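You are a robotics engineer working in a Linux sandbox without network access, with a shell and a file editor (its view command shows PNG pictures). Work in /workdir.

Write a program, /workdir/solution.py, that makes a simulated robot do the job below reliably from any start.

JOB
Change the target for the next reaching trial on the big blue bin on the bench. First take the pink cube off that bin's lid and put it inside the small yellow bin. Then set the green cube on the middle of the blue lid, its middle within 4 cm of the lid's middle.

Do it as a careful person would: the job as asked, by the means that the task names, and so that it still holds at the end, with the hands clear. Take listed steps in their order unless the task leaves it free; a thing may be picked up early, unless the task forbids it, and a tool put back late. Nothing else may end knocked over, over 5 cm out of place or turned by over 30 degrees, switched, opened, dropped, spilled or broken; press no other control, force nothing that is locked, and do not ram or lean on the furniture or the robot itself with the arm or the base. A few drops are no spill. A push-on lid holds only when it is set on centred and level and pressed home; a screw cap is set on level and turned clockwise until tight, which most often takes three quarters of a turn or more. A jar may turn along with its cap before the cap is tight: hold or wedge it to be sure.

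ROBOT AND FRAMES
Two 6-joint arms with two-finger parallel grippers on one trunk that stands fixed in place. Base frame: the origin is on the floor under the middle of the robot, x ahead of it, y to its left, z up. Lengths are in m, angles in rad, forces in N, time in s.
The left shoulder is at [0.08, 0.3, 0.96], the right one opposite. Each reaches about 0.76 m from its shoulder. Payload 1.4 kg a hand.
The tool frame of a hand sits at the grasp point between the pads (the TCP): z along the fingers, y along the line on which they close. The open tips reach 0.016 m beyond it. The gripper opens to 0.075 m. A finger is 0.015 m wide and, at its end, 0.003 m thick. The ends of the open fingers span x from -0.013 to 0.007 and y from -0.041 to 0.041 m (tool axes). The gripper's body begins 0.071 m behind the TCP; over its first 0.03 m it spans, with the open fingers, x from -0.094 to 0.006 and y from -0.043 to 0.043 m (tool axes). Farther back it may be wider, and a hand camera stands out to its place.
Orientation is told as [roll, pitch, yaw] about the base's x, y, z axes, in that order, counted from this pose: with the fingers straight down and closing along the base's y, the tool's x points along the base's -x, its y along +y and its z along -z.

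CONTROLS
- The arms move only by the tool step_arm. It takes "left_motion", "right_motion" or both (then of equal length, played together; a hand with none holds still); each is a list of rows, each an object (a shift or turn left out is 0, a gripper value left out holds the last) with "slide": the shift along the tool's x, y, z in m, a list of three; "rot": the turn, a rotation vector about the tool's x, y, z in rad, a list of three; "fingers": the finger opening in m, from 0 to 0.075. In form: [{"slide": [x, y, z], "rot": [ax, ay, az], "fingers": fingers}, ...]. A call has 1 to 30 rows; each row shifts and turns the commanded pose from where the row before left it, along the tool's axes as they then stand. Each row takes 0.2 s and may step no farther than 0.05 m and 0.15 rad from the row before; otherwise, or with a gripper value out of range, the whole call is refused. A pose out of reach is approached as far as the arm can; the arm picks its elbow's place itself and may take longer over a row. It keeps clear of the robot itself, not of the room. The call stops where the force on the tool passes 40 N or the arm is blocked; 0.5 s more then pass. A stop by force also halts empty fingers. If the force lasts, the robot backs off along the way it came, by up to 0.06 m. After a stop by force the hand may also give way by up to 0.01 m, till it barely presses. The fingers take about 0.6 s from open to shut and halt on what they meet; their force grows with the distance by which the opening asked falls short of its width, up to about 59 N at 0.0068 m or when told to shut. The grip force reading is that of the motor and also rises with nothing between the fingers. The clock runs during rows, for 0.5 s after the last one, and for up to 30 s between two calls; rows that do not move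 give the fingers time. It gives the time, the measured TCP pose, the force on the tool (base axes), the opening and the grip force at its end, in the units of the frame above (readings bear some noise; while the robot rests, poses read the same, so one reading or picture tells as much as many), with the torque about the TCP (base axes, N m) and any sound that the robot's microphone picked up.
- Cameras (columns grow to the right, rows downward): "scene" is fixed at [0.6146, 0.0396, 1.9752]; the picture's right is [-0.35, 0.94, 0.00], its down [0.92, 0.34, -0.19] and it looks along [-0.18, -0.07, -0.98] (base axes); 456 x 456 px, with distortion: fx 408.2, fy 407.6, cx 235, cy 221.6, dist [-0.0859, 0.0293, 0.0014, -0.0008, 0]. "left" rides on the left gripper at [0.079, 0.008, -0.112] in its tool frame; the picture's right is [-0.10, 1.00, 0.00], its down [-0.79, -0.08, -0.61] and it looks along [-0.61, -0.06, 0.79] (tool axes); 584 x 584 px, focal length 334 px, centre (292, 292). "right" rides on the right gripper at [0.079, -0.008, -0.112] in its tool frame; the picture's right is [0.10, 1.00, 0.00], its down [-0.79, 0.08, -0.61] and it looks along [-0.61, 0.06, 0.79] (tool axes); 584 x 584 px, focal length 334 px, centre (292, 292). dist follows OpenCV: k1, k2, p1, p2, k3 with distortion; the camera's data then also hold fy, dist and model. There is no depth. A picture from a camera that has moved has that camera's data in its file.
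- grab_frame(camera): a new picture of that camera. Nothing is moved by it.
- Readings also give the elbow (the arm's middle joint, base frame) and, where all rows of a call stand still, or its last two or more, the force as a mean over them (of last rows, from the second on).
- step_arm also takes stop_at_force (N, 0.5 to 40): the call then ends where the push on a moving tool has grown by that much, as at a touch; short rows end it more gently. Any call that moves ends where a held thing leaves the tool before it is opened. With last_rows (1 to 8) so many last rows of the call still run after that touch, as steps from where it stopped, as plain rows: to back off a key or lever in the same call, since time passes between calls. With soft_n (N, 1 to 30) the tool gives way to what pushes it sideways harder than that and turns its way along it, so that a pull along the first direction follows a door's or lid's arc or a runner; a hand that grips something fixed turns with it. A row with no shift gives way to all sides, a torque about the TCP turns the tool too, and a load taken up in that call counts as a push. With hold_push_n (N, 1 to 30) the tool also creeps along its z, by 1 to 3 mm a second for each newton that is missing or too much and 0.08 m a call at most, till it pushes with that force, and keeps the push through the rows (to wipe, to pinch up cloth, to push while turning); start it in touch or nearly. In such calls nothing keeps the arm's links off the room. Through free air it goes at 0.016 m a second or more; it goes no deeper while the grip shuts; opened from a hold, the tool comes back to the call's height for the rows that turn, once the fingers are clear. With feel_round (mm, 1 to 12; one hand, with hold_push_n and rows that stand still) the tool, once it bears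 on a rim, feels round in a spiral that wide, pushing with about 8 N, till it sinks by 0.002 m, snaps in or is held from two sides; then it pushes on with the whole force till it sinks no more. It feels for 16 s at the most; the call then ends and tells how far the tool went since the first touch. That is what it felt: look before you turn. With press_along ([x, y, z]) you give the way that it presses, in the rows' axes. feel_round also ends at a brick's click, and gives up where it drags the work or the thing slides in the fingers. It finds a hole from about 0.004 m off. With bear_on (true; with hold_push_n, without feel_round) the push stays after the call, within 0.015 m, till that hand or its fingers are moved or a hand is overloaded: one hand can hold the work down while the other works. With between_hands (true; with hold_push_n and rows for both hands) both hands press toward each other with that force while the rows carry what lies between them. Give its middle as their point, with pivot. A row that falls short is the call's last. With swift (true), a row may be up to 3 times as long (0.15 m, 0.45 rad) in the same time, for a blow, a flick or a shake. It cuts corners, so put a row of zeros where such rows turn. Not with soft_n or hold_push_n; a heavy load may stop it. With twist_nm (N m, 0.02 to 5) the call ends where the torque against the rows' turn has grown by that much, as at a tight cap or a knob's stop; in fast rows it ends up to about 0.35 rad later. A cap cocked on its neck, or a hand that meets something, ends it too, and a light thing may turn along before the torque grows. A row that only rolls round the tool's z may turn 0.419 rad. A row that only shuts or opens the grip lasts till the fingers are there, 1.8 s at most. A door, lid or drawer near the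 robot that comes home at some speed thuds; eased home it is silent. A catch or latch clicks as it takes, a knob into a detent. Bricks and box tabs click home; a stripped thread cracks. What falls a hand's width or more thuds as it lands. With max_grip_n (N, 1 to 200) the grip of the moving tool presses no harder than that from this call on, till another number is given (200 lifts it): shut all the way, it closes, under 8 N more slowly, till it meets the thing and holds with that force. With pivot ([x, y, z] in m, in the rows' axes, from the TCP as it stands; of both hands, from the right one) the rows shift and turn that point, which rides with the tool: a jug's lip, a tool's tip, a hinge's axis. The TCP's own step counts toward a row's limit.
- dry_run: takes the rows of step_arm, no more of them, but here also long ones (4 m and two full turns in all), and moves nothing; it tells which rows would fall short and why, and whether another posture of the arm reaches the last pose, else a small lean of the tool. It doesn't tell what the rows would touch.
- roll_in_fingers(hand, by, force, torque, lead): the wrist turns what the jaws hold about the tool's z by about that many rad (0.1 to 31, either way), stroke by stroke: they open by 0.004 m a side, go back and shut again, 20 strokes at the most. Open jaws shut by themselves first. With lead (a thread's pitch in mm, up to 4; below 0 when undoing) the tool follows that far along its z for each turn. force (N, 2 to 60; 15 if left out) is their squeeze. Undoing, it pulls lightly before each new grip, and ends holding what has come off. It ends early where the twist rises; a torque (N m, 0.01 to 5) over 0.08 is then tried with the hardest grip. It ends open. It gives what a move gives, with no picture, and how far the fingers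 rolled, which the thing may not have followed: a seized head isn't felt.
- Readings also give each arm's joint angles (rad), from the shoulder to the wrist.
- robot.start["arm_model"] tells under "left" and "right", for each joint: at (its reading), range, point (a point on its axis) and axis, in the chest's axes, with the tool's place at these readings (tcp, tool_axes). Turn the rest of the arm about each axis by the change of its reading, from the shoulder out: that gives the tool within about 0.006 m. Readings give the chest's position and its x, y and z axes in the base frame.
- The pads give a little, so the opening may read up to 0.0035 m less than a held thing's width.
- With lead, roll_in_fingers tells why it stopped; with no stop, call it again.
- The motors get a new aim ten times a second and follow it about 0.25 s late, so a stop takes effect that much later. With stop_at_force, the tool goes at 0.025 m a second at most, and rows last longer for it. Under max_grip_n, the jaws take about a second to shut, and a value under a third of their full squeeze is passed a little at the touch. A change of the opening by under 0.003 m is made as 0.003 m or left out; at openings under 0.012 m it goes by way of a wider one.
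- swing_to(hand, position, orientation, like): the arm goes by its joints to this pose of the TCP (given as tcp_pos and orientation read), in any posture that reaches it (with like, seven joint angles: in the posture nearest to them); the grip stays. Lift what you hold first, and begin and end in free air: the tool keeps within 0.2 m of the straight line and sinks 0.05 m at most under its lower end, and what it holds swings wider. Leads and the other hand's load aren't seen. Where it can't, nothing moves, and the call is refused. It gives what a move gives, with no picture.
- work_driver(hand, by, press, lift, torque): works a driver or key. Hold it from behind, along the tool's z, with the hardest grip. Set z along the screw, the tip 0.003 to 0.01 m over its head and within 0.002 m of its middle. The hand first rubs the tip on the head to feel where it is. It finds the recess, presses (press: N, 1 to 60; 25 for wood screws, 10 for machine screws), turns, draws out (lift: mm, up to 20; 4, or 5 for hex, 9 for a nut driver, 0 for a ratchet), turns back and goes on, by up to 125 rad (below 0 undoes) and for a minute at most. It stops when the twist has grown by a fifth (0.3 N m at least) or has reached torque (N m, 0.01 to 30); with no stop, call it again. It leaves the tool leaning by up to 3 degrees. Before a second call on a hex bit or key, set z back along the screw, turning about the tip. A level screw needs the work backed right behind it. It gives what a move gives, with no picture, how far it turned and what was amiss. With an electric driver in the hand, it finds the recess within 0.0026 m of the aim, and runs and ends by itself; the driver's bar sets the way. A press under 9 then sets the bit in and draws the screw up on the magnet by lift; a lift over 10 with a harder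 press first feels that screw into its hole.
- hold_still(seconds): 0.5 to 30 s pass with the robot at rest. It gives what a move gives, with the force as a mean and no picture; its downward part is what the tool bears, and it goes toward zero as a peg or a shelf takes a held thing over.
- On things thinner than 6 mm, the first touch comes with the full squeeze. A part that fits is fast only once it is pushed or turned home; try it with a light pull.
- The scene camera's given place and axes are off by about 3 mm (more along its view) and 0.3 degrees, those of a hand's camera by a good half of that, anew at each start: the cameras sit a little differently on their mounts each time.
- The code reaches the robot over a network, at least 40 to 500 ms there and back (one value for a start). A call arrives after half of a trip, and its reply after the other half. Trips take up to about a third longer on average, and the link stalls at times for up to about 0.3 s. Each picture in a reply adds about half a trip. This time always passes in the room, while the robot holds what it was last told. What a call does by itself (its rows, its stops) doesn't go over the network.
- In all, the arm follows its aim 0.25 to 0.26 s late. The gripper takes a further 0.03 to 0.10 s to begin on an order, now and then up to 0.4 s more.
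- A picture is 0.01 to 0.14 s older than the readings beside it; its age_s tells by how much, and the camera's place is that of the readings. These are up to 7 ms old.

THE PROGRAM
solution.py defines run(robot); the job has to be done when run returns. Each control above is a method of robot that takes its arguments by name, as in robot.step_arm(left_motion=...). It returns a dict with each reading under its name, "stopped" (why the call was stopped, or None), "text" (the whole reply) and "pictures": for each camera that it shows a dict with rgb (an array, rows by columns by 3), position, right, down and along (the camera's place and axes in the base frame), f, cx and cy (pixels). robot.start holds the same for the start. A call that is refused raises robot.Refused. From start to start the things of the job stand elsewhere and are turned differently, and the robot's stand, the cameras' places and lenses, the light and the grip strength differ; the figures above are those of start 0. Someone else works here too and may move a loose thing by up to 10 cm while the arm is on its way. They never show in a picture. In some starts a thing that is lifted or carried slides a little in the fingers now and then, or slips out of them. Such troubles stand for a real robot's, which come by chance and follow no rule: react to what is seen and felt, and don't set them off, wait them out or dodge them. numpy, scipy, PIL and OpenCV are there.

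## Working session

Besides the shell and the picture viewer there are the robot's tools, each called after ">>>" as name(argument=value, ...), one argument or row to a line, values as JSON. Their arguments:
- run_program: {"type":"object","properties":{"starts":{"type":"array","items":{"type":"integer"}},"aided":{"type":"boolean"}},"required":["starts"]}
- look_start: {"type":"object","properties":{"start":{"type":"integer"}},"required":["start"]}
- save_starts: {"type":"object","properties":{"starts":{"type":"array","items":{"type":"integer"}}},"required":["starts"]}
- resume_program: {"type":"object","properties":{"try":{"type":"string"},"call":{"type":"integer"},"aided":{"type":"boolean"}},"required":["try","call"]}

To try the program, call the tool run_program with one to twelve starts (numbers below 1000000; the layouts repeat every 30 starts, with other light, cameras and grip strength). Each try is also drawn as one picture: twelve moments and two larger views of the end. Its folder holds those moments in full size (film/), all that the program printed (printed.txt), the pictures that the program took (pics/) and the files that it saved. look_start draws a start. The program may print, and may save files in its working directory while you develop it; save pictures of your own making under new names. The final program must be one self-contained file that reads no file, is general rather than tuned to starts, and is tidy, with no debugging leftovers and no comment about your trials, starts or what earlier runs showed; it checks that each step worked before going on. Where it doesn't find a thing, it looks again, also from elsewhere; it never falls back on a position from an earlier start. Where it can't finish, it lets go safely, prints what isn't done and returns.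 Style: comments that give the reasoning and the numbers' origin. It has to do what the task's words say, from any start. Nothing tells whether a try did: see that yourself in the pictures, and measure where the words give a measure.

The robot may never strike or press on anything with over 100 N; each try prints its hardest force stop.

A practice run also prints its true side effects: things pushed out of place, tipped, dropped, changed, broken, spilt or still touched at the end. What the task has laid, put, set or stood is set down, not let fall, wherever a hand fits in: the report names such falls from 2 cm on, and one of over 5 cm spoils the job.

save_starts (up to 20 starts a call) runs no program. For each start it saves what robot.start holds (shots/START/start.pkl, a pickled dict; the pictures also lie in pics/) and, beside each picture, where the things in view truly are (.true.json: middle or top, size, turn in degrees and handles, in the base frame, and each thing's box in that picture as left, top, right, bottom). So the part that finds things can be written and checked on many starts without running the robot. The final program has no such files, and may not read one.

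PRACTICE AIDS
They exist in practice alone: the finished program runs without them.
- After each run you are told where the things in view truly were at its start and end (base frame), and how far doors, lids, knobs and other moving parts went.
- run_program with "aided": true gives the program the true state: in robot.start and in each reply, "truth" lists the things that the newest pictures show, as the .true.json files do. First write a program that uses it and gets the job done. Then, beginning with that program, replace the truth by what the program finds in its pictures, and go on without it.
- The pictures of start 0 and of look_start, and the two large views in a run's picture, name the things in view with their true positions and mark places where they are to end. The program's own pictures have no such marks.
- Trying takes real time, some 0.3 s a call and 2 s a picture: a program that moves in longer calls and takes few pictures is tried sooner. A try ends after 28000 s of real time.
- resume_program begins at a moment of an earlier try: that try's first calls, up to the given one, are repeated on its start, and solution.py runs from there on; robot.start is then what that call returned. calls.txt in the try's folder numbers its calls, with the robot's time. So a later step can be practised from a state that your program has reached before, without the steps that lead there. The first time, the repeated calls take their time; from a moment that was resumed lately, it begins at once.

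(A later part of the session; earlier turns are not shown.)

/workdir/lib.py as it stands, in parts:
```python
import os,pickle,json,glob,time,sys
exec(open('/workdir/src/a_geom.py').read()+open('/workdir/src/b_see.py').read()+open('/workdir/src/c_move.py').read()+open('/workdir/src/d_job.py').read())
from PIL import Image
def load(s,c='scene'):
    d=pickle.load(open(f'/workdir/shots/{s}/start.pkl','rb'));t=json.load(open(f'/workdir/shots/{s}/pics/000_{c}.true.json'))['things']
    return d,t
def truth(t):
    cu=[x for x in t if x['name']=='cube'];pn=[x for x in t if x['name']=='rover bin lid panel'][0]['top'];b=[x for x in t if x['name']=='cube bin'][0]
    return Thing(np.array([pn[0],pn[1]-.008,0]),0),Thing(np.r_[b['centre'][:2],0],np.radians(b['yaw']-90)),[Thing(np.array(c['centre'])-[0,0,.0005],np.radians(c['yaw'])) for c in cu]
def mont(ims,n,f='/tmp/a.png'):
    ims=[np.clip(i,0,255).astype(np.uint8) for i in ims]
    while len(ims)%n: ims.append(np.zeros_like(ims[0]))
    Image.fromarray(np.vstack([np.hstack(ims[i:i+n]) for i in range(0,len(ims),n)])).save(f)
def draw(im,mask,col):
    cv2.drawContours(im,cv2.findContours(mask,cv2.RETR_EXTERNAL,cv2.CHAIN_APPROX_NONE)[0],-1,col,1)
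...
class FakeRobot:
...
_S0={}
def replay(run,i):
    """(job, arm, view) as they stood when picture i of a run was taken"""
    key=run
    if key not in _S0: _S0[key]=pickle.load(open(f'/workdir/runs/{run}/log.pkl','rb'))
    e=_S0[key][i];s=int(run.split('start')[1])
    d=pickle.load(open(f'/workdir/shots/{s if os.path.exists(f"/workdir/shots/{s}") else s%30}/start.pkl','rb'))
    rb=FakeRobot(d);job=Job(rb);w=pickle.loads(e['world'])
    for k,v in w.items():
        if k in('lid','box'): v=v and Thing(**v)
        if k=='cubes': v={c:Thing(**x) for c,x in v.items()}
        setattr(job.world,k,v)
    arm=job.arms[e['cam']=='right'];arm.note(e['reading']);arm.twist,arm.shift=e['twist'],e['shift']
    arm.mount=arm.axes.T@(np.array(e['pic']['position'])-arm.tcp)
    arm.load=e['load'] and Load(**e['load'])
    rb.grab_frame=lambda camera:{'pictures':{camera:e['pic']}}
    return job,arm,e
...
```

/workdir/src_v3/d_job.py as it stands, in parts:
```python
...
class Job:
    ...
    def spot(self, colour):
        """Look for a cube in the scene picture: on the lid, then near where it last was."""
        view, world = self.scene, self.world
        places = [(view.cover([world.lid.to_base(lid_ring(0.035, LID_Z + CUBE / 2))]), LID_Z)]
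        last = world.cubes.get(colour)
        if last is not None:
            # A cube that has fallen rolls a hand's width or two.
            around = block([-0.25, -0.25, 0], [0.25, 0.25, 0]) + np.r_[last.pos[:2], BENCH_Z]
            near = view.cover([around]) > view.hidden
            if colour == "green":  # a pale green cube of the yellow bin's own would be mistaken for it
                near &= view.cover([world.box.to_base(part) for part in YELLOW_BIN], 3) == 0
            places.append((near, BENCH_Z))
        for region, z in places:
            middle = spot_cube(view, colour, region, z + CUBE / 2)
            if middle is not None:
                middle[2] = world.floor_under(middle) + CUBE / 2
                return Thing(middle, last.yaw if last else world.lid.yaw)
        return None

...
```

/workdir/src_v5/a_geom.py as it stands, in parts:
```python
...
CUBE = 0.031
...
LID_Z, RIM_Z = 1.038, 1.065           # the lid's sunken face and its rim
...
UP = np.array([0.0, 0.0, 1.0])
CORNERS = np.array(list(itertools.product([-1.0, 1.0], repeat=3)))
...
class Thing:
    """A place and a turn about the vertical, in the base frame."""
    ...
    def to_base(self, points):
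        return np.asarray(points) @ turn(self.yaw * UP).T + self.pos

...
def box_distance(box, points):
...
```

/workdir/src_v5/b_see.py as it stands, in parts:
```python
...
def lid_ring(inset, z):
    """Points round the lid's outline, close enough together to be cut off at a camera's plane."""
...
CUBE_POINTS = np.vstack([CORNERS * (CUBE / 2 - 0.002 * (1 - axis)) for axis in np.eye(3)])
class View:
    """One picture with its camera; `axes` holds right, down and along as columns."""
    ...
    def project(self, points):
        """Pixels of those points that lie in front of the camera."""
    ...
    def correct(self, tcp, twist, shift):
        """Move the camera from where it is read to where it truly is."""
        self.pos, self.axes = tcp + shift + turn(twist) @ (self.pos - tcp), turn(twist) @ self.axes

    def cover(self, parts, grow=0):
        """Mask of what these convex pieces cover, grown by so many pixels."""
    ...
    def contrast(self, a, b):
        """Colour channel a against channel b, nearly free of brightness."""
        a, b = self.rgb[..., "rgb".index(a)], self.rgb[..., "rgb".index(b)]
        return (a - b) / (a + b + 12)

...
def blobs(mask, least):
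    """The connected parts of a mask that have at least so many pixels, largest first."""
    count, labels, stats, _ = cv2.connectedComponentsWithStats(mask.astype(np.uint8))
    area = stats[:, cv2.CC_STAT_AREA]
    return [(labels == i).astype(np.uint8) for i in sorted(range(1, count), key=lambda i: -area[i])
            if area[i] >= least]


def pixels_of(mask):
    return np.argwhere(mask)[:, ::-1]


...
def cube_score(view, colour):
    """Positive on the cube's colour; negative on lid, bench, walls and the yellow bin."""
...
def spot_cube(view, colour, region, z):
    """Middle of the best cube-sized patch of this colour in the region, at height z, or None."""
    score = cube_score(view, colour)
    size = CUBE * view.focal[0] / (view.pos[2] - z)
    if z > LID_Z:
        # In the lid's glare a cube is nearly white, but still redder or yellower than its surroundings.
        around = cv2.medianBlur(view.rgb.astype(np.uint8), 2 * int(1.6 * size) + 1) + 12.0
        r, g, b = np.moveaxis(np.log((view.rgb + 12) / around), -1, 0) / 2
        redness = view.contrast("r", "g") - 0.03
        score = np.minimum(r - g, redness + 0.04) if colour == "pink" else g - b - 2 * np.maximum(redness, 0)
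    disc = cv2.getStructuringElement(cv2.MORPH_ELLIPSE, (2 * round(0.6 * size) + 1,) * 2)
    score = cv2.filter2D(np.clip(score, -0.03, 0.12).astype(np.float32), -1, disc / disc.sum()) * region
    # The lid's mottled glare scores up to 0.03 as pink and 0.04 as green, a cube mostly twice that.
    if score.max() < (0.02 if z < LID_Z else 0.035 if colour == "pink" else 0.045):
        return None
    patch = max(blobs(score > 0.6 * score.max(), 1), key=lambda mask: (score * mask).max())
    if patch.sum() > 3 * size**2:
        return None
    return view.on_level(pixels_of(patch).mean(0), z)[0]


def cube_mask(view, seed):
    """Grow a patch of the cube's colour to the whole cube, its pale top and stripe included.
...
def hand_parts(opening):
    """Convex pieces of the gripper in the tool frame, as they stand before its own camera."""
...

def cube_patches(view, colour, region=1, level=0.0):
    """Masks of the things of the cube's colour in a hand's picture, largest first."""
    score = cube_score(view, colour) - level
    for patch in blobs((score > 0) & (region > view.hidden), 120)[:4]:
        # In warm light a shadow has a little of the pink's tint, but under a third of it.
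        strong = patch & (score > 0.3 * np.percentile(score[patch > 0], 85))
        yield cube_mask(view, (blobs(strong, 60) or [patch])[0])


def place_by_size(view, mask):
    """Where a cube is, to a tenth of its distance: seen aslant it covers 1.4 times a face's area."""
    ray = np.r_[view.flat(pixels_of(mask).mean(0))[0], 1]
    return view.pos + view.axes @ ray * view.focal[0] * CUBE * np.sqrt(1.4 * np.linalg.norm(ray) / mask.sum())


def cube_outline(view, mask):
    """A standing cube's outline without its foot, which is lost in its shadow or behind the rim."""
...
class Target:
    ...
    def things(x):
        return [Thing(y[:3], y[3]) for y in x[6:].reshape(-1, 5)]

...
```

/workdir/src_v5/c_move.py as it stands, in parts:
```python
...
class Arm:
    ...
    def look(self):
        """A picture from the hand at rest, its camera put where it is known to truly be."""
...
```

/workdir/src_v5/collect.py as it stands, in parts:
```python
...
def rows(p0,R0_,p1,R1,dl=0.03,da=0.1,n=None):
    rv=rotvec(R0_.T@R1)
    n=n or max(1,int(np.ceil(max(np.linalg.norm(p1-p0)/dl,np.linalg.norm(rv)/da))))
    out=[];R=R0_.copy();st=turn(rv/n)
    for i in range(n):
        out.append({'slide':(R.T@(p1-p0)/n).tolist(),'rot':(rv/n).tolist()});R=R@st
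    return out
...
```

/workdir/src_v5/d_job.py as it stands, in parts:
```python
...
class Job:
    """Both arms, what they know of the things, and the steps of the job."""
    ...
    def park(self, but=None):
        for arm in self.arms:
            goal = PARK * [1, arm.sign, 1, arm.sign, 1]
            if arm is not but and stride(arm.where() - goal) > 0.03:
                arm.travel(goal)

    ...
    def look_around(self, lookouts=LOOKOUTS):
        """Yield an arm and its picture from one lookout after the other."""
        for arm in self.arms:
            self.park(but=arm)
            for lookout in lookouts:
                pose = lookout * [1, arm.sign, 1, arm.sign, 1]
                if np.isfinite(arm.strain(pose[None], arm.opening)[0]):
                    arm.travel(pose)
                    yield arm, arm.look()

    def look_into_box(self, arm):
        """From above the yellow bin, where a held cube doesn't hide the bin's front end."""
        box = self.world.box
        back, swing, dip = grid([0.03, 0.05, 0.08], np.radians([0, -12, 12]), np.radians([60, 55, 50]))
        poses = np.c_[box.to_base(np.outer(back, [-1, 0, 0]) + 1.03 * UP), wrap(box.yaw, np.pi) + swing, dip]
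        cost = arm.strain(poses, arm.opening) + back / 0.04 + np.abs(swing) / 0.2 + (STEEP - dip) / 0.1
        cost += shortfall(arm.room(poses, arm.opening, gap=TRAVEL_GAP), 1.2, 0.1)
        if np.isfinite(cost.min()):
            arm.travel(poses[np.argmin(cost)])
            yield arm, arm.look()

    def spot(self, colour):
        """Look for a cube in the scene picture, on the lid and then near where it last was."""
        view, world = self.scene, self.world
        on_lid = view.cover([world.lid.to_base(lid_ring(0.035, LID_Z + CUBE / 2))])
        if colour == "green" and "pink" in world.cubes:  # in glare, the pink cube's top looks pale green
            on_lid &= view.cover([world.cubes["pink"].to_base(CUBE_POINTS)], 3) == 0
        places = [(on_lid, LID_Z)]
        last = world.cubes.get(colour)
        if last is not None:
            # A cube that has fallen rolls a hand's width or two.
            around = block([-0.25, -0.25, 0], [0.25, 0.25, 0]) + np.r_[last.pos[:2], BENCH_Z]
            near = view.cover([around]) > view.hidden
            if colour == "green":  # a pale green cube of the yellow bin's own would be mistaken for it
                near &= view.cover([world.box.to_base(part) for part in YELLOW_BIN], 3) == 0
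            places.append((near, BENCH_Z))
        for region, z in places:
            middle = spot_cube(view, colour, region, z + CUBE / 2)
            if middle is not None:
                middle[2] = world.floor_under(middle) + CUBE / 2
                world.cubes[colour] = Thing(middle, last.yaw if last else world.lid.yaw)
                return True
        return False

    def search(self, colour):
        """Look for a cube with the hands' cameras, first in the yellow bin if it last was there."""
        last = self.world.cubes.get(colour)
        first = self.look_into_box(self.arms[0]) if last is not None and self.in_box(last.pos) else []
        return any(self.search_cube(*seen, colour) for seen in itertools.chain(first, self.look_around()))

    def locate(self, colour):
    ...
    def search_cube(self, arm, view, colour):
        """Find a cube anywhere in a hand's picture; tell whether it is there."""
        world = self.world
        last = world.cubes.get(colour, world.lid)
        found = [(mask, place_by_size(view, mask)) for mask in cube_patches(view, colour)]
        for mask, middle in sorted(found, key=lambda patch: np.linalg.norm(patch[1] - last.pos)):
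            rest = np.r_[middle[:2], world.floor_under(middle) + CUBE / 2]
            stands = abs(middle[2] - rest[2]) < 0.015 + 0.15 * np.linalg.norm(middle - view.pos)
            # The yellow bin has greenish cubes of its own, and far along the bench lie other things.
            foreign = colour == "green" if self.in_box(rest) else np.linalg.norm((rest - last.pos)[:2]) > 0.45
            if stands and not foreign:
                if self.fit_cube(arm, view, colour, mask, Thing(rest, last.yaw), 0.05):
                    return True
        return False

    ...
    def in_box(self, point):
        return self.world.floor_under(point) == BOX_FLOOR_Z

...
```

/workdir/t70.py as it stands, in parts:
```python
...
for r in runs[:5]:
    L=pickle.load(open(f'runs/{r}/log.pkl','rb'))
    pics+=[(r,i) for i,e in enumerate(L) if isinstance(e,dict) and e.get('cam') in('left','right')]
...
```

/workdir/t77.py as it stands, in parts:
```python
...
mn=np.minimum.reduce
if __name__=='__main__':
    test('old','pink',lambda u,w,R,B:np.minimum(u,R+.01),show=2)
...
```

```bash
cd /workdir && cut -c1-200 runs/037_start604975/trace.txt | sed -n '1,16p;88,114p;236,256p'; echo ======; cut -c1-200 runs/037_start617292/trace.txt | sed -n '62,112p'
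```

```text
   0.0 #0 mode {}
   0.0 #0 scene True ([663.0, -260.0], -179) ([595.0, 251.0], 14)
   6.5 #1 left go [270 450 1120 h30 d60] err [ 0.8  0.1 -2.6] [-0.2  0.4] F [ 0.6 -0.8 -3.3] op 75.0 sl 17
  12.1 #2 right go [294 -302 885 h0 d89] [285 -337 944 h-7 d82] [270 -450 1120 h-30 d60] err [-0.3  0.6 -0.8] [ 0.1 -0.3] F [-0.9  2.4 -3.2] op 75.0 sl 17
  12.1 #3 PIC 0 scene
  12.1 #3 scene True ([663.0, -260.0], 1) ([593.0, 251.0], 14)
  12.1 #3 located pink True [ 602.8  -86.2 1053.5] 
  18.4 #4 left go [330 240 1220 h-5 d40] err [-2.   1.2 -3. ] [0.1 0.5] F [-1.   2.3 -3.7] op 75.0 sl 20
  18.4 #5 PIC 1 left
  18.4 #5    cube green False
  22.4 #6 left go [340 80 1220 h-30 d40] err [0.2 2.3 0. ] [ 0.6 -0. ] F [-3.1  4.1 -8.9] op 75.0 sl 24
  22.4 #7 PIC 2 left
  22.4 #7    fit 1.00/121 1.00/66 [-0.3  0.2  0.3] [-0.1  0.  -0.9]
  22.4 #7    learn [-0.3  0.2  0.3] [-0.1  0.  -0.9] => [-0.3  0.2  0.3] [-0.1  0.  -0.9]
  22.4 #7    cube green True [794.5 -37.1 775.5] -10 in tool [ 46.8 119.3 633.3] 
  22.4 #7 located green True [794.5 -37.1 775.5] 
 135.7 #46 left fingers 0.048 -> 47.6 0.1
 139.9 #47 left go [639 277 939 h0 d54] err [-1.1 -1.1 -9.6] [0.1 1. ] F [ 0.3 -0.2 -1.9] op 47.6 sl 19
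 139.9 #47 PLACED
 146.4 #48 left go [270 450 1120 h30 d60] err [ 0.9 -0.4 -4.1] [0.  0.6] F [-0.3  0.2 -3. ] op 47.6 sl 19
 146.4 #49 PIC 14 scene
 146.4 #49 scene True ([668.0, -259.0], -178) ([593.0, 251.0], 14)
 146.4 #49 located pink True [651.6 271.9 779.5] 
 152.6 #50 left go [330 240 1220 h-5 d40] err [-1.9 -0.5 -3.3] [-0.1  0.7] F [-1.   2.3 -3.9] op 47.6 sl 19
 152.6 #51 PIC 15 left
 152.6 #51    fit 1.00/106 1.00/33 [-0.  -0.2 -0.1] [ 0.1 -0.1 -0.8]
 152.6 #51    learn [-0.  -0.2 -0.1] [ 0.1 -0.1 -0.8] => [-1.7 -0.5  0.4] [-0.9 -3.3 -0.5]
 152.6 #51    cube green True [ 913.4 -129.   775.4] -9 in tool [ -63.9 -314.4  754.4] 
 152.6 #51 located green True [ 913.4 -129.   775.4] 
 152.6 #51 choose SETBACK No arm reaches the green cube.
 158.2 #52 left go [270 450 1120 h30 d60] err [-0.4 -1.9  1.4] [ 0.1 -0.2] F [ 0.9 -1.2  0.2] op 47.6 sl 18
 158.2 #53 PIC 16 scene
 158.2 #53 scene True ([663.0, -260.0], -179) ([593.0, 251.0], 14)
 158.2 #53 located pink True [651.8 272.  779.5] 
 164.7 #54 left go [315 292 1195 h4 d45] [330 240 1220 h-5 d40] err [-1.7 -0.3 -2.3] [0.  0.5] F [-1.3  2.3 -4.1] op 47.6 sl 18
 164.7 #55 PIC 17 left
 168.8 #56 left go [340 80 1220 h-30 d40] err [ 0.7  0.9 -0.1] [0.7 0.1] F [-0.4  1.  -2.6] op 47.6 sl 20
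 168.8 #57 PIC 18 left
 168.8 #57    fit 1.00/121 1.00/62 [1.2 0.6 0.2] [ 0.  -0.  -1.9]
 168.8 #57    learn [1.2 0.6 0.2] [ 0.  -0.  -1.9] => [-0.4  0.1  0.6] [ 0.  -0.  -2.4]
 168.8 #57    cube green True [805.4 -38.9 775.5] -17 in tool [ 28.4 116.4 641.7] 
 168.8 #57 located green True [805.4 -38.9 775.5] 
 168.8 #57 choose SETBACK No arm reaches the green cube.
 332.8 #110 left go [312 230 1180 h-6 d48] [270 450 1120 h30 d60] err [-1.6 -2.8 -0.2] [0.  0.4] F [-0.7 -1.3 -4.5] op 47.6 sl 17
 332.8 #111 PIC 45 scene
 332.8 #111 scene True ([663.0, -260.0], 1) ([594.0, 251.0], 14)
 339.4 #112 left go [545 239 1030 h14 d60] err [-0.8 -0.7  3.1] [-0.  -0.4] F [-7.   1.6 -3.8] op 47.6 sl 20
 339.4 #113 PIC 46 left
 339.4 #113    fit 0.78/9 1.00/60 [-0.5 -2.   0. ] [0.2 0.1 2.3]
 339.4 #113    learn [-0.5 -2.   0. ] [0.2 0.1 2.3] => [-1.  -1.9  0.6] [ 0.2  0.1 -0.6]
 339.4 #113    cube pink True [667.2 280.6 775.5] 1 in tool [ 29.   17.6 288.6] 
 339.4 #113 located pink True [667.2 280.6 775.5] 
 344.8 #114 left go [384 240 1174 h-0 d44] [330 240 1220 h-5 d40] err [ 2.3 -1.  -2.4] [0.2 0.5] F [ 1.5 -0.2  3.6] op 47.6 sl 15
 344.8 #115 PIC 47 left
 349.0 #116 left go [334 199 1218 h-11 d40] [340 80 1220 h-30 d40] err [-0.2  0.5  1.3] [0.6 0.2] F [-2.   1.3 -3.6] op 47.6 sl 17
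 349.0 #117 PIC 48 left
 349.0 #117    fit 1.00/119 1.00/49 [ 0.6  1.9 -0. ] [-0.1 -0.1 -2.8]
 349.0 #117    learn [ 0.6  1.9 -0. ] [-0.1 -0.1 -2.8] => [-0.4  0.   0.6] [ 0.2 -0.  -3.3]
 349.0 #117    cube green True [ 576.7 -311.  1053.6] -17 in tool [-143.2 -222.3  408.2] 
 349.0 #117 located green True [ 576.7 -311.  1053.6] 
 349.0 #117 CHOOSE green right cost 0.4 [569 -309 1056 h-15 d30] relay None
 357.3 #118 left go [317 202 1186 h-10 d37] [293 328 1153 h10 d43] [270 450 1120 h30 d60] err [ 0.3 -2.6 -0.6] [ 0.2 -0.1] F [-1.4 -1.7 -4.8] op 47.6 sl 16
 358.9 #119 right fingers 0.066 -> 65.7 0.2
 364.5 #120 right go [266 -442 1119 h-30 d48] [334 -406 1119 h-26 d41] [535 -300 1116 h-15 d30] err [-4.  -1.8 -0.4] [-0.2  0.3] F [-3.9 -1.  -2.6] op 65.7 sl 78
======
  81.9 #28    fit 0.99/135 1.00/76 [0.1 0.1 0.2] [-0.2  0.6  1.1]
  81.9 #28    learn [0.1 0.1 0.2] [-0.2  0.6  1.1] => [2.4 0.4 0.3] [-1.5  1.5 -8.4]
  81.9 #28    cube green True [ 520.8 -198.7 1053.9] 2 in tool [ 9.3 -3.6 47.9] 
  85.4 #29 right go [514 -199 1058 h0 d44] err [0.  0.2 0.3] [ 0.1 -0.3] F [-0.5  0.5  0.5] op 66.1 sl 79
  85.4 #30 PIC 10 right
  85.4 #30    fit 0.99/137 1.00/83 [0.2 0.4 0.1] [-0.2 -0.1  0.9]
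  85.4 #30    learn [0.2 0.4 0.1] [-0.2 -0.1  0.9] => [2.7 0.8 0.4] [-1.7  1.4 -7.5]
  85.4 #30    cube green True [ 521.4 -198.2 1053.9] 1 in tool [-1.6  0.4  9.5] 
  90.6 #31 right fingers 0.0 -> 30.8 12.0
  93.2 #32 right go [478 -198 1119 h0 d44] err [ 2.4  0.4 -6.9] [0.3 0.8] F [ 0.7 -0.9 -3. ] op 30.8 sl 56
  93.2 #32 PICKED green [-1.6  0.   9.5]
  96.5 #33 right go [562 -170 1113 h20 d42] err [-1.2  1.   3.7] [-0.1 -0.6] F [-4.8 -0.3 -4.7] op 30.8 sl 17
  96.5 #34 PIC 11 right
  96.5 #34    held [-2.9  0.  13.2]
  96.5 #34    fit 0.99/150 [-0.7  0.2  0.2] [-0.1  0.3  2.8]
  96.5 #34    learn [-0.7  0.2  0.2] [-0.1  0.3  2.8] => [2.  1.  0.5] [-1.8  1.7 -4.7]
  99.6 #35 right go [586 -161 1080 h20 d44] err [-4.4 -0.5  2.3] [ 0.2 -0. ] F [-3.8 -0.8 -1.2] op 30.8 sl 16
  99.6 #36 PIC 12 right
  99.6 #36    held [-3.9  0.  14.6]
 102.1 #37 right go [599 -156 1061 h20 d44] err [0.6 0.1 0.7] [-0.1  0.3] F [-1.  -0.7  0.3] op 30.8 sl 17
 103.8 #38 right fingers 0.048 -> 47.9 0.1
 106.3 #39 right go [559 -171 1114 h20 d44] err [ 3.   2.2 -9.8] [-0.1  0.9] F [ 0.4  0.6 -1.4] op 47.9 sl 14
 106.3 #39 PLACED
 112.7 #40 right go [489 -239 1108 h7 d49] [270 -450 1120 h-30 d60] err [ 0.3 -0.3  0.8] [-0.1 -0.1] F [ 1.1  0.9 -1.3] op 47.9 sl 19
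 112.7 #41 PIC 13 scene
 112.7 #41 scene True ([612.0, -152.0], 0) ([532.0, 365.0], 7)
 112.7 #41 located pink True [ 603.9 -157.9 1053.5] 
 119.3 #42 left go [315 293 1194 h4 d45] [330 240 1220 h-5 d40] err [-1.8  0.2 -1.9] [-0.1  0.4] F [ 0.2  0.6 -0.6] op 47.9 sl 19
 119.3 #43 PIC 14 left
 119.3 #43    fit 0.99/87 1.00/62 [ 0.3 -0.4 -0.2] [-0.1 -0.2 -0.3]
 119.3 #43    learn [ 0.3 -0.4 -0.2] [-0.1 -0.2 -0.3] => [ 1.  -1.9 -0.7] [-0.9 -1.9  3.2]
 119.3 #43    cube green True [ 613.6 -159.1 1053.6] 19 in tool [ -83.6 -372.3  349.6] 
 119.3 #43 located green True [ 613.6 -159.1 1053.6] 
 119.3 #43 choose SETBACK No arm reaches the pink cube.
 127.5 #44 left go [314 294 1193 h3 d45] [270 450 1120 h30 d60] err [-0.2 -1.6  1.8] [-0.1 -0.3] F [ 0.  -0.2  0.1] op 47.9 sl 14
 127.5 #45 PIC 15 scene
 127.5 #45 scene True ([612.0, -152.0], -180) ([532.0, 365.0], 7)
 127.5 #45 located pink True [ 603.9 -157.9 1053.5] 
 134.4 #46 left go [290 380 1154 h18 d42] [310 309 1188 h7 d35] [330 240 1220 h-5 d40] err [-0.1 -0.2 -0.4] [-0.1 -0.3] F [-1.2  1.4 -3.5] op 47.9 sl 17
 134.4 #47 PIC 16 left
 134.4 #47    fit 0.99/89 1.00/61 [-0.1 -0.1 -0.2] [-0.1 -0.2 -0.6]
 134.4 #47    learn [-0.1 -0.1 -0.2] [-0.1 -0.2 -0.6] => [ 0.9 -2.  -0.9] [-0.1 -0.2  2.5]
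 134.4 #47    cube green True [ 612.  -158.6 1053.6] 17 in tool [ -75.1 -370.4  350.3] 
 134.4 #47 located green True [ 612.  -158.6 1053.6] 
 134.4 #47 choose SETBACK No arm reaches the pink cube.
 142.4 #48 left go [310 309 1186 h6 d35] [290 381 1153 h18 d42] [270 450 1120 h30 d60] err [ 0.7 -0.1  0. ] [-0.2 -0.5] F [-1.  -2.  -3.5] op 47.9 sl 14
 142.4 #49 PIC 17 scene
 142.4 #49 scene True ([612.0, -152.0], 0) ([532.0, 365.0], 6)
 148.9 #50 left go [290 381 1153 h18 d42] [310 309 1187 h6 d35] [330 240 1220 h-5 d40] err [0.  0.2 0.5] [-0.1 -0.4] F [ 0.3  2.  -2.1] op 47.9 sl 17
 148.9 #51 PIC 18 left
 152.8 #52 left go [336 144 1220 h-20 d40] [340 80 1220 h-30 d40] err [-0.8  2.3 -1. ] [0.5 0.2] F [-0.8  3.1 -6.6] op 47.9 sl 22
```

```bash
cd /workdir && cat > t79.py <<'EOF'
from lib import *
ims=[]
for r,i,c in [('037_start604975',2,'green'),('037_start604975',15,'green'),('037_start604975',1,'green'),('037_start617292',20,'pink'),('037_start617292',21,'pink'),('037_start617292',22,'pink')]:
    job,arm,e=replay(r,i);v=arm.look();im=np.ascontiguousarray(np.asarray(e['pic']['rgb']).copy());print(r,i,e['cam'])
    sc=cube_score(v,c);print('  blobs',[int(b.sum()) for b in blobs((sc>0)&(v.hidden==0),120)])
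    for k,m in enumerate(cube_patches(v,c)):
        draw(im,m,(255,0,0));p=place_by_size(v,m);cv2.putText(im,str(k),tuple(pixels_of(m).mean(0).astype(int)+[12,0]),0,.6,(255,0,0),2)
        print('  ',k,int(m.sum()),p*1000,'score med/85',np.percentile(sc[m>0],[50,85]).round(3).tolist(),'outline',len(cube_outline(v,m)))
    print('  ->',job.search_cube(arm,v,c));ims.append(cv2.resize(im[:400],(440,301),interpolation=cv2.INTER_AREA))
mont(ims,3)
EOF
python t79.py
```

```text
037_start604975 2 left
  blobs [512, 353]
   0 603 [ 554.4 -286.8 1062.2] score med/85 [0.064, 0.101] outline 51
   1 631 [744.2 -19.5 802.2] score med/85 [0.001, 0.007] outline 66
  -> True
037_start604975 15 left
  blobs [126]
   0 230 [ 990.2 -166.8  727.6] score med/85 [-0.0, 0.005] outline 33
  -> True
037_start604975 1 left
  blobs [174]
   0 180 [1100.4 -203.1  644.1] score med/85 [-0.0, 0.006] outline 23
  -> False
037_start617292 20 left
  blobs []
  -> False
037_start617292 21 left
  blobs [374]
   0 432 [649.  389.8 745. ] score med/85 [0.105, 0.221] outline 34
  -> False
037_start617292 22 right
  blobs [287, 281, 209, 154, 151, 125]
   0 318 [ 857.3  199.7 1155.8] score med/85 [0.004, 0.015] outline 40
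   1 145 [1219.2  802.1 1450.6] score med/85 [0.001, 0.004] outline 29
   2 45 [1991.6 1687.6  485.4] score med/85 [0.004, 0.006] outline 13
   3 61 [1735.  1391.7  892.2] score med/85 [0.003, 0.004] outline 15
  -> False
```

View /tmp/a.png

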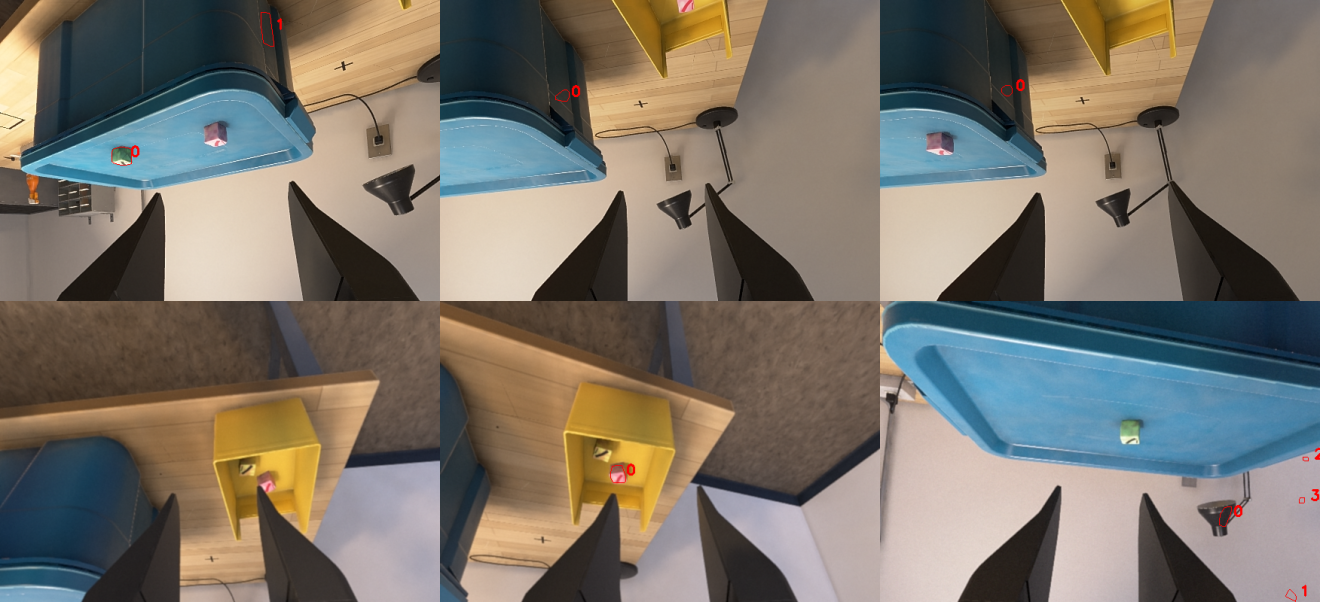

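```bash
cd /workdir && cat > t80.py <<'EOF'
from lib import *
import multiprocessing as mp, lib
def one(r):
    out=[]
    try: L=pickle.load(open(f'runs/{r}/log.pkl','rb'))
    except Exception: return out
    for i,e in enumerate(L):
        if e.get('cam') not in('left','right'): continue
        try:
            job,arm,e=replay(r,i);held=arm.load and arm.load.colour
            v=View(e['pic']);v.hidden=arm.cover(v,hand_parts(arm.opening)+([arm.load.offset+CORNERS*.03] if held else []),9);v.correct(arm.tcp,arm.twist,arm.shift)
        except Exception as x: continue
        w=job.world
        for c in('pink','green'):
            if c==held: continue
            sc=cube_score(v,c)
            for b in blobs((sc>0)&(v.hidden==0),120)[:6]:
                st=float(np.percentile(sc[b>0],85));px=pixels_of(b).mean(0);true=False
                if c in w.cubes:
                    q=v.project(w.cubes[c].pos);d=np.linalg.norm(w.cubes[c].pos-v.pos)
                    true=len(q)>0 and np.linalg.norm(q[0]-px)<.03*334/d
                x,y=px.astype(int);crop=cv2.resize(cv2.getRectSubPix(np.asarray(e['pic']['rgb']),(120,120),(float(x),float(y))),(80,80))
                out.append((r,i,c,true,st,int(b.sum()),crop))
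    lib._S0.clear();return out
if __name__=='__main__':
    R=[os.path.basename(r) for r in sorted(glob.glob('runs/0[123]*_start*')) if os.path.exists(r+'/log.pkl') and int(os.path.basename(r)[:3])>=15]
    O=sum(mp.Pool(2).map(one,R,2),[]);pickle.dump(O,open('/tmp/t80.pkl','wb'));print(len(R),len(O))
EOF
export OMP_NUM_THREADS=1 OPENBLAS_NUM_THREADS=1; time python t80.py; cat > t81.py <<'EOF'
from lib import *
O=pickle.load(open('/tmp/t80.pkl','rb'));rows=[]
edges=[0,.01,.015,.02,.03,.04,.06,.1,1]
for c in('pink','green'):
    best={}
    for o in O:
        if o[2]==c and o[3] and o[5]>best.get(o[:2],[0]*6)[5]: best[o[:2]]=o
    T=sorted(best.values(),key=lambda o:o[4]);F=sorted([o for o in O if o[2]==c and not o[3]],key=lambda o:o[4])
    print(c,edges,'\n  true ',np.histogram([o[4] for o in T],edges)[0],'\n  other',np.histogram([o[4] for o in F],edges)[0])
    rng=np.random.default_rng(0);G=[o for o in F if o[4]>.02];G=[G[k] for k in np.linspace(0,len(G)-1,32).astype(int)]
    for o in T[:16]+G:
        im=o[6].copy();cv2.putText(im,'%.3f'%o[4],(2,12),0,.4,(255,255,255));rows.append(im)
mont(rows,16)
EOF
python t81.py
```

```text
75 1399
pink [0, 0.01, 0.015, 0.02, 0.03, 0.04, 0.06, 0.1, 1] 
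  true  [  0   0   0   0   0   0  11 426] 
  other [140  36  41  43   6   9  18 115]
green [0, 0.01, 0.015, 0.02, 0.03, 0.04, 0.06, 0.1, 1] 
  true  [  6   0   0   0   0  11  72 252] 
  other [35 18  6  9  3 10 53 74]
real	0m17.916s
user	0m28.126s
sys	0m4.362s
```

View /tmp/a.png

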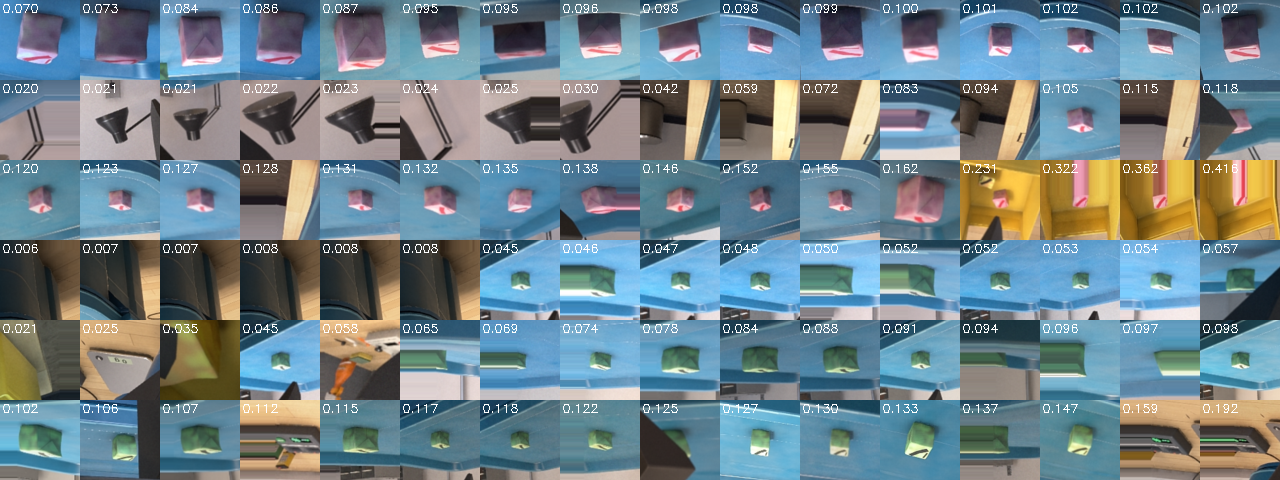

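```bash
cd /workdir && python - <<'EOF'
def sub(p,old,new):
    p='/workdir/src/'+p;s=open(p).read();assert s.count(old)==1,old;open(p,'w').write(s.replace(old,new))
sub('b_see.py','''        # In the lid's glare a cube is nearly white, but still redder or yellower than its surroundings.
        around = cv2.medianBlur(view.rgb.astype(np.uint8), 2 * int(1.6 * size) + 1) + 12.0
        r, g, b = np.moveaxis(np.log((view.rgb + 12) / around), -1, 0) / 2
        redness = view.contrast("r", "g") - 0.03
        score = np.minimum(r - g, redness + 0.04) if colour == "pink" else g - b - 2 * np.maximum(redness, 0)
''','''        # In the lid's glare a cube is nearly white, so it is held against its surroundings. Glare
        # turns the lid redder, and 0.4 times as much yellower. Pink is bluer than that, green yellower.
        around = cv2.medianBlur(view.rgb.astype(np.uint8), 2 * int(1.6 * size) + 1) + 12.0
        r, g, b = np.moveaxis(np.log((view.rgb + 12) / around), -1, 0) / 2
        redder, yellower = r - g, g - b
        if colour == "pink":
            score = np.minimum.reduce([redder, 1.5 * (0.5 * redder - yellower), view.contrast("r", "g") + 0.01])
        else:
            score = yellower - 0.3 * np.maximum(redder, 0)
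''')
sub('b_see.py','''    # The lid's mottled glare scores up to 0.03 as pink and 0.04 as green, a cube mostly twice that.
    if score.max() < (0.02 if z < LID_Z else 0.035 if colour == "pink" else 0.045):
''','''    # The lid's mottled glare and the other cube score up to 0.022, the right cube mostly 0.05 to 0.12.
    if score.max() < (0.03 if z > LID_Z else 0.02):
''')
sub('b_see.py','''def cube_patches(view, colour, region=1, level=0.0):
    """Masks of the things of the cube's colour in a hand's picture, largest first."""
    score = cube_score(view, colour) - level
    for patch in blobs((score > 0) & (region > view.hidden), 120)[:4]:
        # In warm light a shadow has a little of the pink's tint, but under a third of it.
        strong = patch & (score > 0.3 * np.percentile(score[patch > 0], 85))
        yield cube_mask(view, (blobs(strong, 60) or [patch])[0])
''','''def cube_patches(view, colour, region=1, level=0.0, least=0.0):
    """Masks of the four largest things in a hand's picture that have the cube's colour, `least` strong."""
    score = cube_score(view, colour) - level
    patches = [(patch, np.percentile(score[patch > 0], 85))
               for patch in blobs((score > 0) & (region > view.hidden), 120)]
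    for patch, strength in [found for found in patches if found[1] > least][:4]:
        # In warm light a shadow has a little of the pink's tint, but under a third of it.
        yield cube_mask(view, (blobs(patch & (score > 0.3 * strength), 60) or [patch])[0])
''')
sub('d_job.py','''        """Yield an arm and its picture from one lookout after the other."""
        for arm in self.arms:
''','''        """Yield an arm and its picture from one lookout after the other; after a setback, the other arm first."""
        for arm in self.arms[::-1] if self.setbacks % 2 else self.arms:
''')
sub('d_job.py','''        box = self.world.box
        back, swing, dip''','''        self.park(but=arm)
        box = self.world.box
        back, swing, dip''')
sub('d_job.py','''        on_lid = view.cover([world.lid.to_base(lid_ring(0.035, LID_Z + CUBE / 2))])
        if colour == "green" and "pink" in world.cubes:  # in glare, the pink cube's top looks pale green
            on_lid &= view.cover([world.cubes["pink"].to_base(CUBE_POINTS)], 3) == 0
        places = [(on_lid, LID_Z)]
''','''        places = [(view.cover([world.lid.to_base(lid_ring(0.035, LID_Z + CUBE / 2))]), LID_Z)]
''')
sub('d_job.py','''        """Look for a cube with the hands' cameras, first in the yellow bin if it last was there."""
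        last = self.world.cubes.get(colour)
        first = self.look_into_box(self.arms[0]) if last is not None and self.in_box(last.pos) else []
        return any(self.search_cube(*seen, colour) for seen in itertools.chain(first, self.look_around()))
''','''        """Look for a cube with the hands' cameras: all round and in the yellow bin, first where it last was."""
        looks = [self.look_around(), self.look_into_box(self.arms[0])]
        if colour in self.world.cubes and self.in_box(self.world.cubes[colour].pos):
            looks.reverse()
        return any(self.search_cube(*seen, colour) for seen in itertools.chain(*looks))
''')
sub('d_job.py','''        found = [(mask, place_by_size(view, mask)) for mask in cube_patches(view, colour)]
''','''        # A cube scores 0.045 or more; the bench, mirrored in the blue bin's side, is green by 0.01.
        found = [(mask, place_by_size(view, mask)) for mask in cube_patches(view, colour, least=0.025)]
''')
sub('d_job.py','''            # The yellow bin has greenish cubes of its own, and far along the bench lie other things.
            foreign = colour == "green" if self.in_box(rest) else np.linalg.norm((rest - last.pos)[:2]) > 0.45
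''','''            # The yellow bin has greenish cubes of its own, which their size may put 6 cm outside it.
            # Far along the bench lie other things.
            boxed = box_distance(world.box, rest) < 0.06
            foreign = colour == "green" if boxed else np.linalg.norm((rest - last.pos)[:2]) > 0.45
''')
EOF
cat > t82.py <<'EOF'
# Job.spot on every cached scene picture; where a cube is off the lid, it must not be seen on the lid
from lib import *
import multiprocessing as mp
def pic(p):
    d=json.load(open(p+'.json'));d['rgb']=np.asarray(Image.open(p+'.png').convert('RGB'));return d
def one(e):
    job=Job(FakeRobot(load(0)[0]));job.scene=View(pic(e['p']));w=job.world;w.lid=Thing(*e['lid']);o=[]
    for c in('pink','green'):
        f=job.spot(c)
        if c in e['cubes']: o.append((c,e['s'],e['kind'],'missed' if not f else 'ok' if np.linalg.norm((w.cubes[c].pos-e['cubes'][c])[:2])<(.012 if e['kind']=='start' else .03) else 'off %d'%(1e3*np.linalg.norm((w.cubes[c].pos-e['cubes'][c])[:2]))))
        else: o.append((c,e['s'],e['kind'],'phantom' if f else 'ok'))
    return o
if __name__=='__main__':
    O=sum(mp.Pool(2).map(one,pickle.load(open('scenes.pkl','rb')),8),[]);print(len(O),[o for o in O if o[3]!='ok'])
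EOF
export OMP_NUM_THREADS=1 OPENBLAS_NUM_THREADS=1; python t82.py; python t79.py | grep -E "037|->"
```

```text
1026 [('green', 1008, 'start', 'missed'), ('green', 1036, 'end', 'off 31'), ('green', 1090, 'start', 'off 12'), ('green', 1132, 'start', 'missed'), ('green', 678906, 'end', 'missed'), ('green', 678906, 'start', 'missed')]
037_start604975 2 left
  -> True
037_start604975 15 left
  -> False
037_start604975 1 left
  -> False
037_start617292 20 left
  -> False
037_start617292 21 left
  -> True
037_start617292 22 right
  -> False
```

```bash
cd /workdir && python - <<'EOF'
def sub(p,old,new):
    p='/workdir/src/'+p;s=open(p).read();assert s.count(old)==1,old;open(p,'w').write(s.replace(old,new))
sub('b_see.py','''        # In the lid's glare a cube is nearly white, so it is held against its surroundings. Glare
        # turns the lid redder, and 0.4 times as much yellower. Pink is bluer than that, green yellower.
''','''        # In the lid's glare a cube is nearly white, so it is compared with its surroundings. Glare turns
        # the lid redder, and 0.3 to 0.5 times as much yellower. Pink is less yellow than that, green more.
''')
EOF
cat > t83.py <<'EOF'
from lib import *
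import multiprocessing as mp, lib
def one(r):
    out=[]
    try: L=pickle.load(open(f'runs/{r}/log.pkl','rb'))
    except Exception: return out
    T=truth(load(int(r.split('start')[1])%30)[1])[0]
    for i,e in enumerate(L):
        if e.get('cam') not in('left','right'): continue
        for c in('pink','green'):
            try: job,arm,e=replay(r,i)
            except Exception: continue
            w=job.world
            if w.box is None or w.lid is None or arm.load: continue
            was=w.cubes.pop(c,None);v=arm.look()
            if job.search_cube(arm,v,c):
                p=w.cubes[c].pos;known=[T.pos+([-.06,.17,1.054] if c=='pink' else [-.09,-.05,1.054])]+([was.pos] if was else [])+([T.pos+1.054*UP] if c=='green' else [])
                d=min(np.linalg.norm(p-k) for k in known)
                q=v.project(p)[0];crop=cv2.resize(cv2.getRectSubPix(np.asarray(e['pic']['rgb']),(200,200),(float(q[0]),float(q[1]))),(160,160))
                out.append((r,i,c,d,p,crop if d>.03 else None))
    lib._S0.clear();return out
if __name__=='__main__':
    R=[os.path.basename(r) for r in sorted(glob.glob('runs/0[123]*_start*')) if os.path.exists(r+'/log.pkl') and int(os.path.basename(r)[:3])>=15]
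    O=sum(mp.Pool(2).map(one,R,2),[]);print(len(O),'found; error mm pct',np.percentile([o[3]*1e3 for o in O],[50,90,99]))
    B=[o for o in O if o[3]>.03]
    for o in B: print(o[:3],round(o[3]*1e3),o[4]*1e3)
    if B: mont([o[5] for o in B[:24]],8)
EOF
export OMP_NUM_THREADS=1 OPENBLAS_NUM_THREADS=1; time python t83.py
```

```text
769 found; error mm pct [ 7.  29.3 80.1]
('016_start63', 9, 'pink') 31 [ 511.2  -16.  1053.6]
('016_start63', 13, 'pink') 332 [445.2 175.8 775.5]
('016_start67', 6, 'green') 30 [ 592.9 -270.1 1053.4]
('016_start67', 7, 'green') 32 [ 595.5 -269.6 1053.2]
('016_start70', 8, 'pink') 554 [ 904.9 -351.1  775.4]
('016_start81', 12, 'green') 53 [ 523.6 -252.5 1053.8]
('017_start103', 6, 'pink') 40 [ 560.2  -16.1 1053.2]
('017_start103', 7, 'pink') 31 [ 558.7  -11.9 1053.2]
('017_start103', 8, 'pink') 32 [ 559.1  -13.  1053.5]
('017_start107', 7, 'pink') 39 [ 516.5  -59.2 1053.2]
('017_start107', 9, 'pink') 32 [ 520.   -55.  1053.4]
('017_start107', 9, 'green') 40 [ 526.3 -339.4 1053.7]
('017_start108', 7, 'pink') 36 [ 514.4  -62.9 1053.2]
('017_start108', 9, 'pink') 32 [ 514.5  -66.3 1053.4]
('017_start109', 8, 'pink') 34 [ 511.2  -61.1 1053.1]
('017_start109', 9, 'pink') 30 [ 513.7  -59.2 1053.2]
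('017_start109', 10, 'pink') 32 [ 515.6  -61.9 1053.6]
('017_start117', 6, 'pink') 32 [ 556.2   -9.1 1053.3]
('017_start117', 7, 'pink') 33 [ 556.2  -13.3 1053.3]
('017_start91', 6, 'green') 60 [ 598.7 -302.8 1053.4]
('017_start97', 6, 'green') 56 [ 609.8 -289.9 1053.3]
('018_start345673', 6, 'green') 39 [ 582.6 -287.1 1053.5]
('018_start77777', 7, 'pink') 32 [ 501.8  -67.9 1053.5]
('018_start77777', 7, 'green') 32 [ 523.9 -333.6 1053.6]
('018_start77777', 9, 'pink') 31 [ 506.   -70.4 1053.5]
('018_start789017', 7, 'pink') 45 [ 503.2  -67.  1053.3]
('018_start789017', 8, 'pink') 33 [ 501.6  -63.  1053.2]
('018_start789017', 9, 'pink') 31 [ 501.5  -63.8 1053.4]
('018_start789017', 21, 'pink') 33 [ 509.7  -62.6 1053.4]
('018_start901239', 7, 'pink') 30 [ 510.   -64.7 1053.3]
('028_start1008', 12, 'pink') 36 [ 510.1  -59.4 1053.2]
('028_start1008', 13, 'pink') 34 [ 511.4  -63.  1053.1]
('028_start1008', 14, 'pink') 32 [ 512.1  -63.3 1053.5]
('028_start1014', 11, 'pink') 30 [ 509.2    0.2 1053.2]
('028_start1022', 8, 'green') 48 [ 486.5 -357.2 1053.5]
('028_start1059', 11, 'pink') 39 [ 516.1  -60.8 1053.2]
('028_start1059', 13, 'pink') 34 [ 511.7  -65.5 1053.3]
('028_start1090', 9, 'pink') 31 [ 516.8   -3.3 1053.3]
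('028_start1113', 2, 'green') 42 [ 535.3 -288.8 1053.4]
('028_start1113', 12, 'pink') 33 [ 512.2    2.3 1053.2]
('028_start1113', 13, 'pink') 31 [ 511.5   -2.  1053.3]
('028_start1132', 11, 'pink') 824 [ 305.1 -780.6  775.7]
('028_start789017', 7, 'pink') 47 [ 500.2  -70.3 1053.3]
('028_start789017', 8, 'pink') 30 [ 498.4  -61.9 1053.2]
('029_start1009', 9, 'pink') 36 [ 517.1  -59.8 1052.9]
('029_start1030', 8, 'pink') 31 [ 512.5   -3.1 1053.2]
('029_start1036', 78, 'green') 31 [ 599.3 -238.8 1053.7]
('029_start1036', 90, 'green') 34 [ 601.2 -236.2 1053.8]
('029_start1036', 92, 'green') 136 [ 652.7 -363.7 1053.1]
('029_start1076', 8, 'pink') 30 [ 513.4    0.6 1053. ]
('029_start1076', 9, 'pink') 32 [ 515.9   -2.5 1053.2]
('029_start1081', 6, 'green') 81 [ 613.5 -318.9 1053.2]
('029_start1085', 7, 'pink') 38 [ 512.8  -22.7 1053.2]
('029_start1156', 7, 'green') 79 [ 622.3 -309.8 1053. ]
('030_start2011', 6, 'green') 64 [ 607.4 -307.5 1053.3]
('030_start2016', 6, 'pink') 33 [ 563.7  -23.  1053.7]
('030_start2016', 7, 'green') 49 [ 604.5 -284.7 1053.3]
('030_start2017', 6, 'pink') 38 [ 560.4   -4.2 1053.1]
('030_start2017', 7, 'pink') 36 [ 559.6   -7.1 1053.1]
('030_start2023', 6, 'pink') 31 [ 551.5  -25.1 1053.6]
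('030_start2023', 6, 'green') 64 [ 600.3 -306.2 1053.3]
('030_start2041', 6, 'pink') 42 [ 558.   -25.2 1053.2]
('030_start2041', 7, 'pink') 34 [ 556.6  -21.9 1053.2]
('030_start2041', 8, 'pink') 33 [ 555.7  -22.4 1053.6]
('030_start2053', 6, 'pink') 33 [ 562.1  -26.1 1053.7]
('030_start2053', 6, 'green') 55 [ 594.1 -299.3 1053.4]
('037_start617292', 21, 'pink') 467 [622.5 387.6 775.5]
('037_start617292', 32, 'pink') 466 [620.8 386.4 775.5]
('037_start617292', 45, 'pink') 460 [632.6 379.8 779.5]
real	2m21.130s
user	4m21.928s
sys	0m8.001s
```

```bash
cd /workdir && cat > t84.py <<'EOF'
from lib import *
ims=[]
for r,i,c in [('016_start70',8,'pink'),('028_start1132',11,'pink'),('029_start1081',6,'green'),('030_start2011',6,'green'),('017_start103',6,'pink'),('018_start789017',7,'pink')]:
    job,arm,e=replay(r,i);was=job.world.cubes.pop(c,None);v=arm.look();im=np.ascontiguousarray(np.asarray(e['pic']['rgb']).copy())
    for k,m in enumerate(cube_patches(v,c,least=.025)): draw(im,m,(255,0,0))
    tw=arm.twist.copy();job.search_cube(arm,v,c);p=job.world.cubes[c].pos
    print(r,i,e['cam'],was and was.pos*1e3,p*1e3,'twist',np.degrees(tw),np.degrees(arm.twist),'cam',v.pos*1e3)
    ims.append(cv2.resize(im[:400],(440,301),interpolation=cv2.INTER_AREA))
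mont(ims,3)
EOF
python t84.py
```

```text
016_start70 8 left [ 500.8   15.7 1053.7] [ 904.9 -351.1  775.4] twist [ 1.3 -5.3 -0.7] [ 1.6 -5.2 -1. ] cam [ 390.   134.8 1114.7]
028_start1132 11 left [ 432.7   21.6 1053.5] [ 305.1 -780.6  775.7] twist [-1.3 -2.2 -0.1] [-0.6 -2.2 -0.5] cam [ 308.6  153.4 1170. ]
029_start1081 6 left [ 566.6 -246.4 1053.5] [ 613.5 -318.9 1053.2] twist [0. 0. 0.] [1.4 4.  0.4] cam [ 353.7   35.3 1129.8]
030_start2011 6 left [ 575.9 -251.4 1053.5] [ 607.4 -307.5 1053.3] twist [0. 0. 0.] [1.6 3.9 0.3] cam [ 361.1   32.  1126.6]
017_start103 6 left [ 538.1   16.9 1053.5] [ 560.2  -16.1 1053.2] twist [0. 0. 0.] [2.6 3.8 1.1] cam [ 426.8  166.4 1137.4]
018_start789017 7 left [ 484.4  -25.8 1053.5] [ 503.2  -67.  1053.3] twist [0. 0. 0.] [3.6 3.6 0.5] cam [ 370.9  125.4 1152.2]
```

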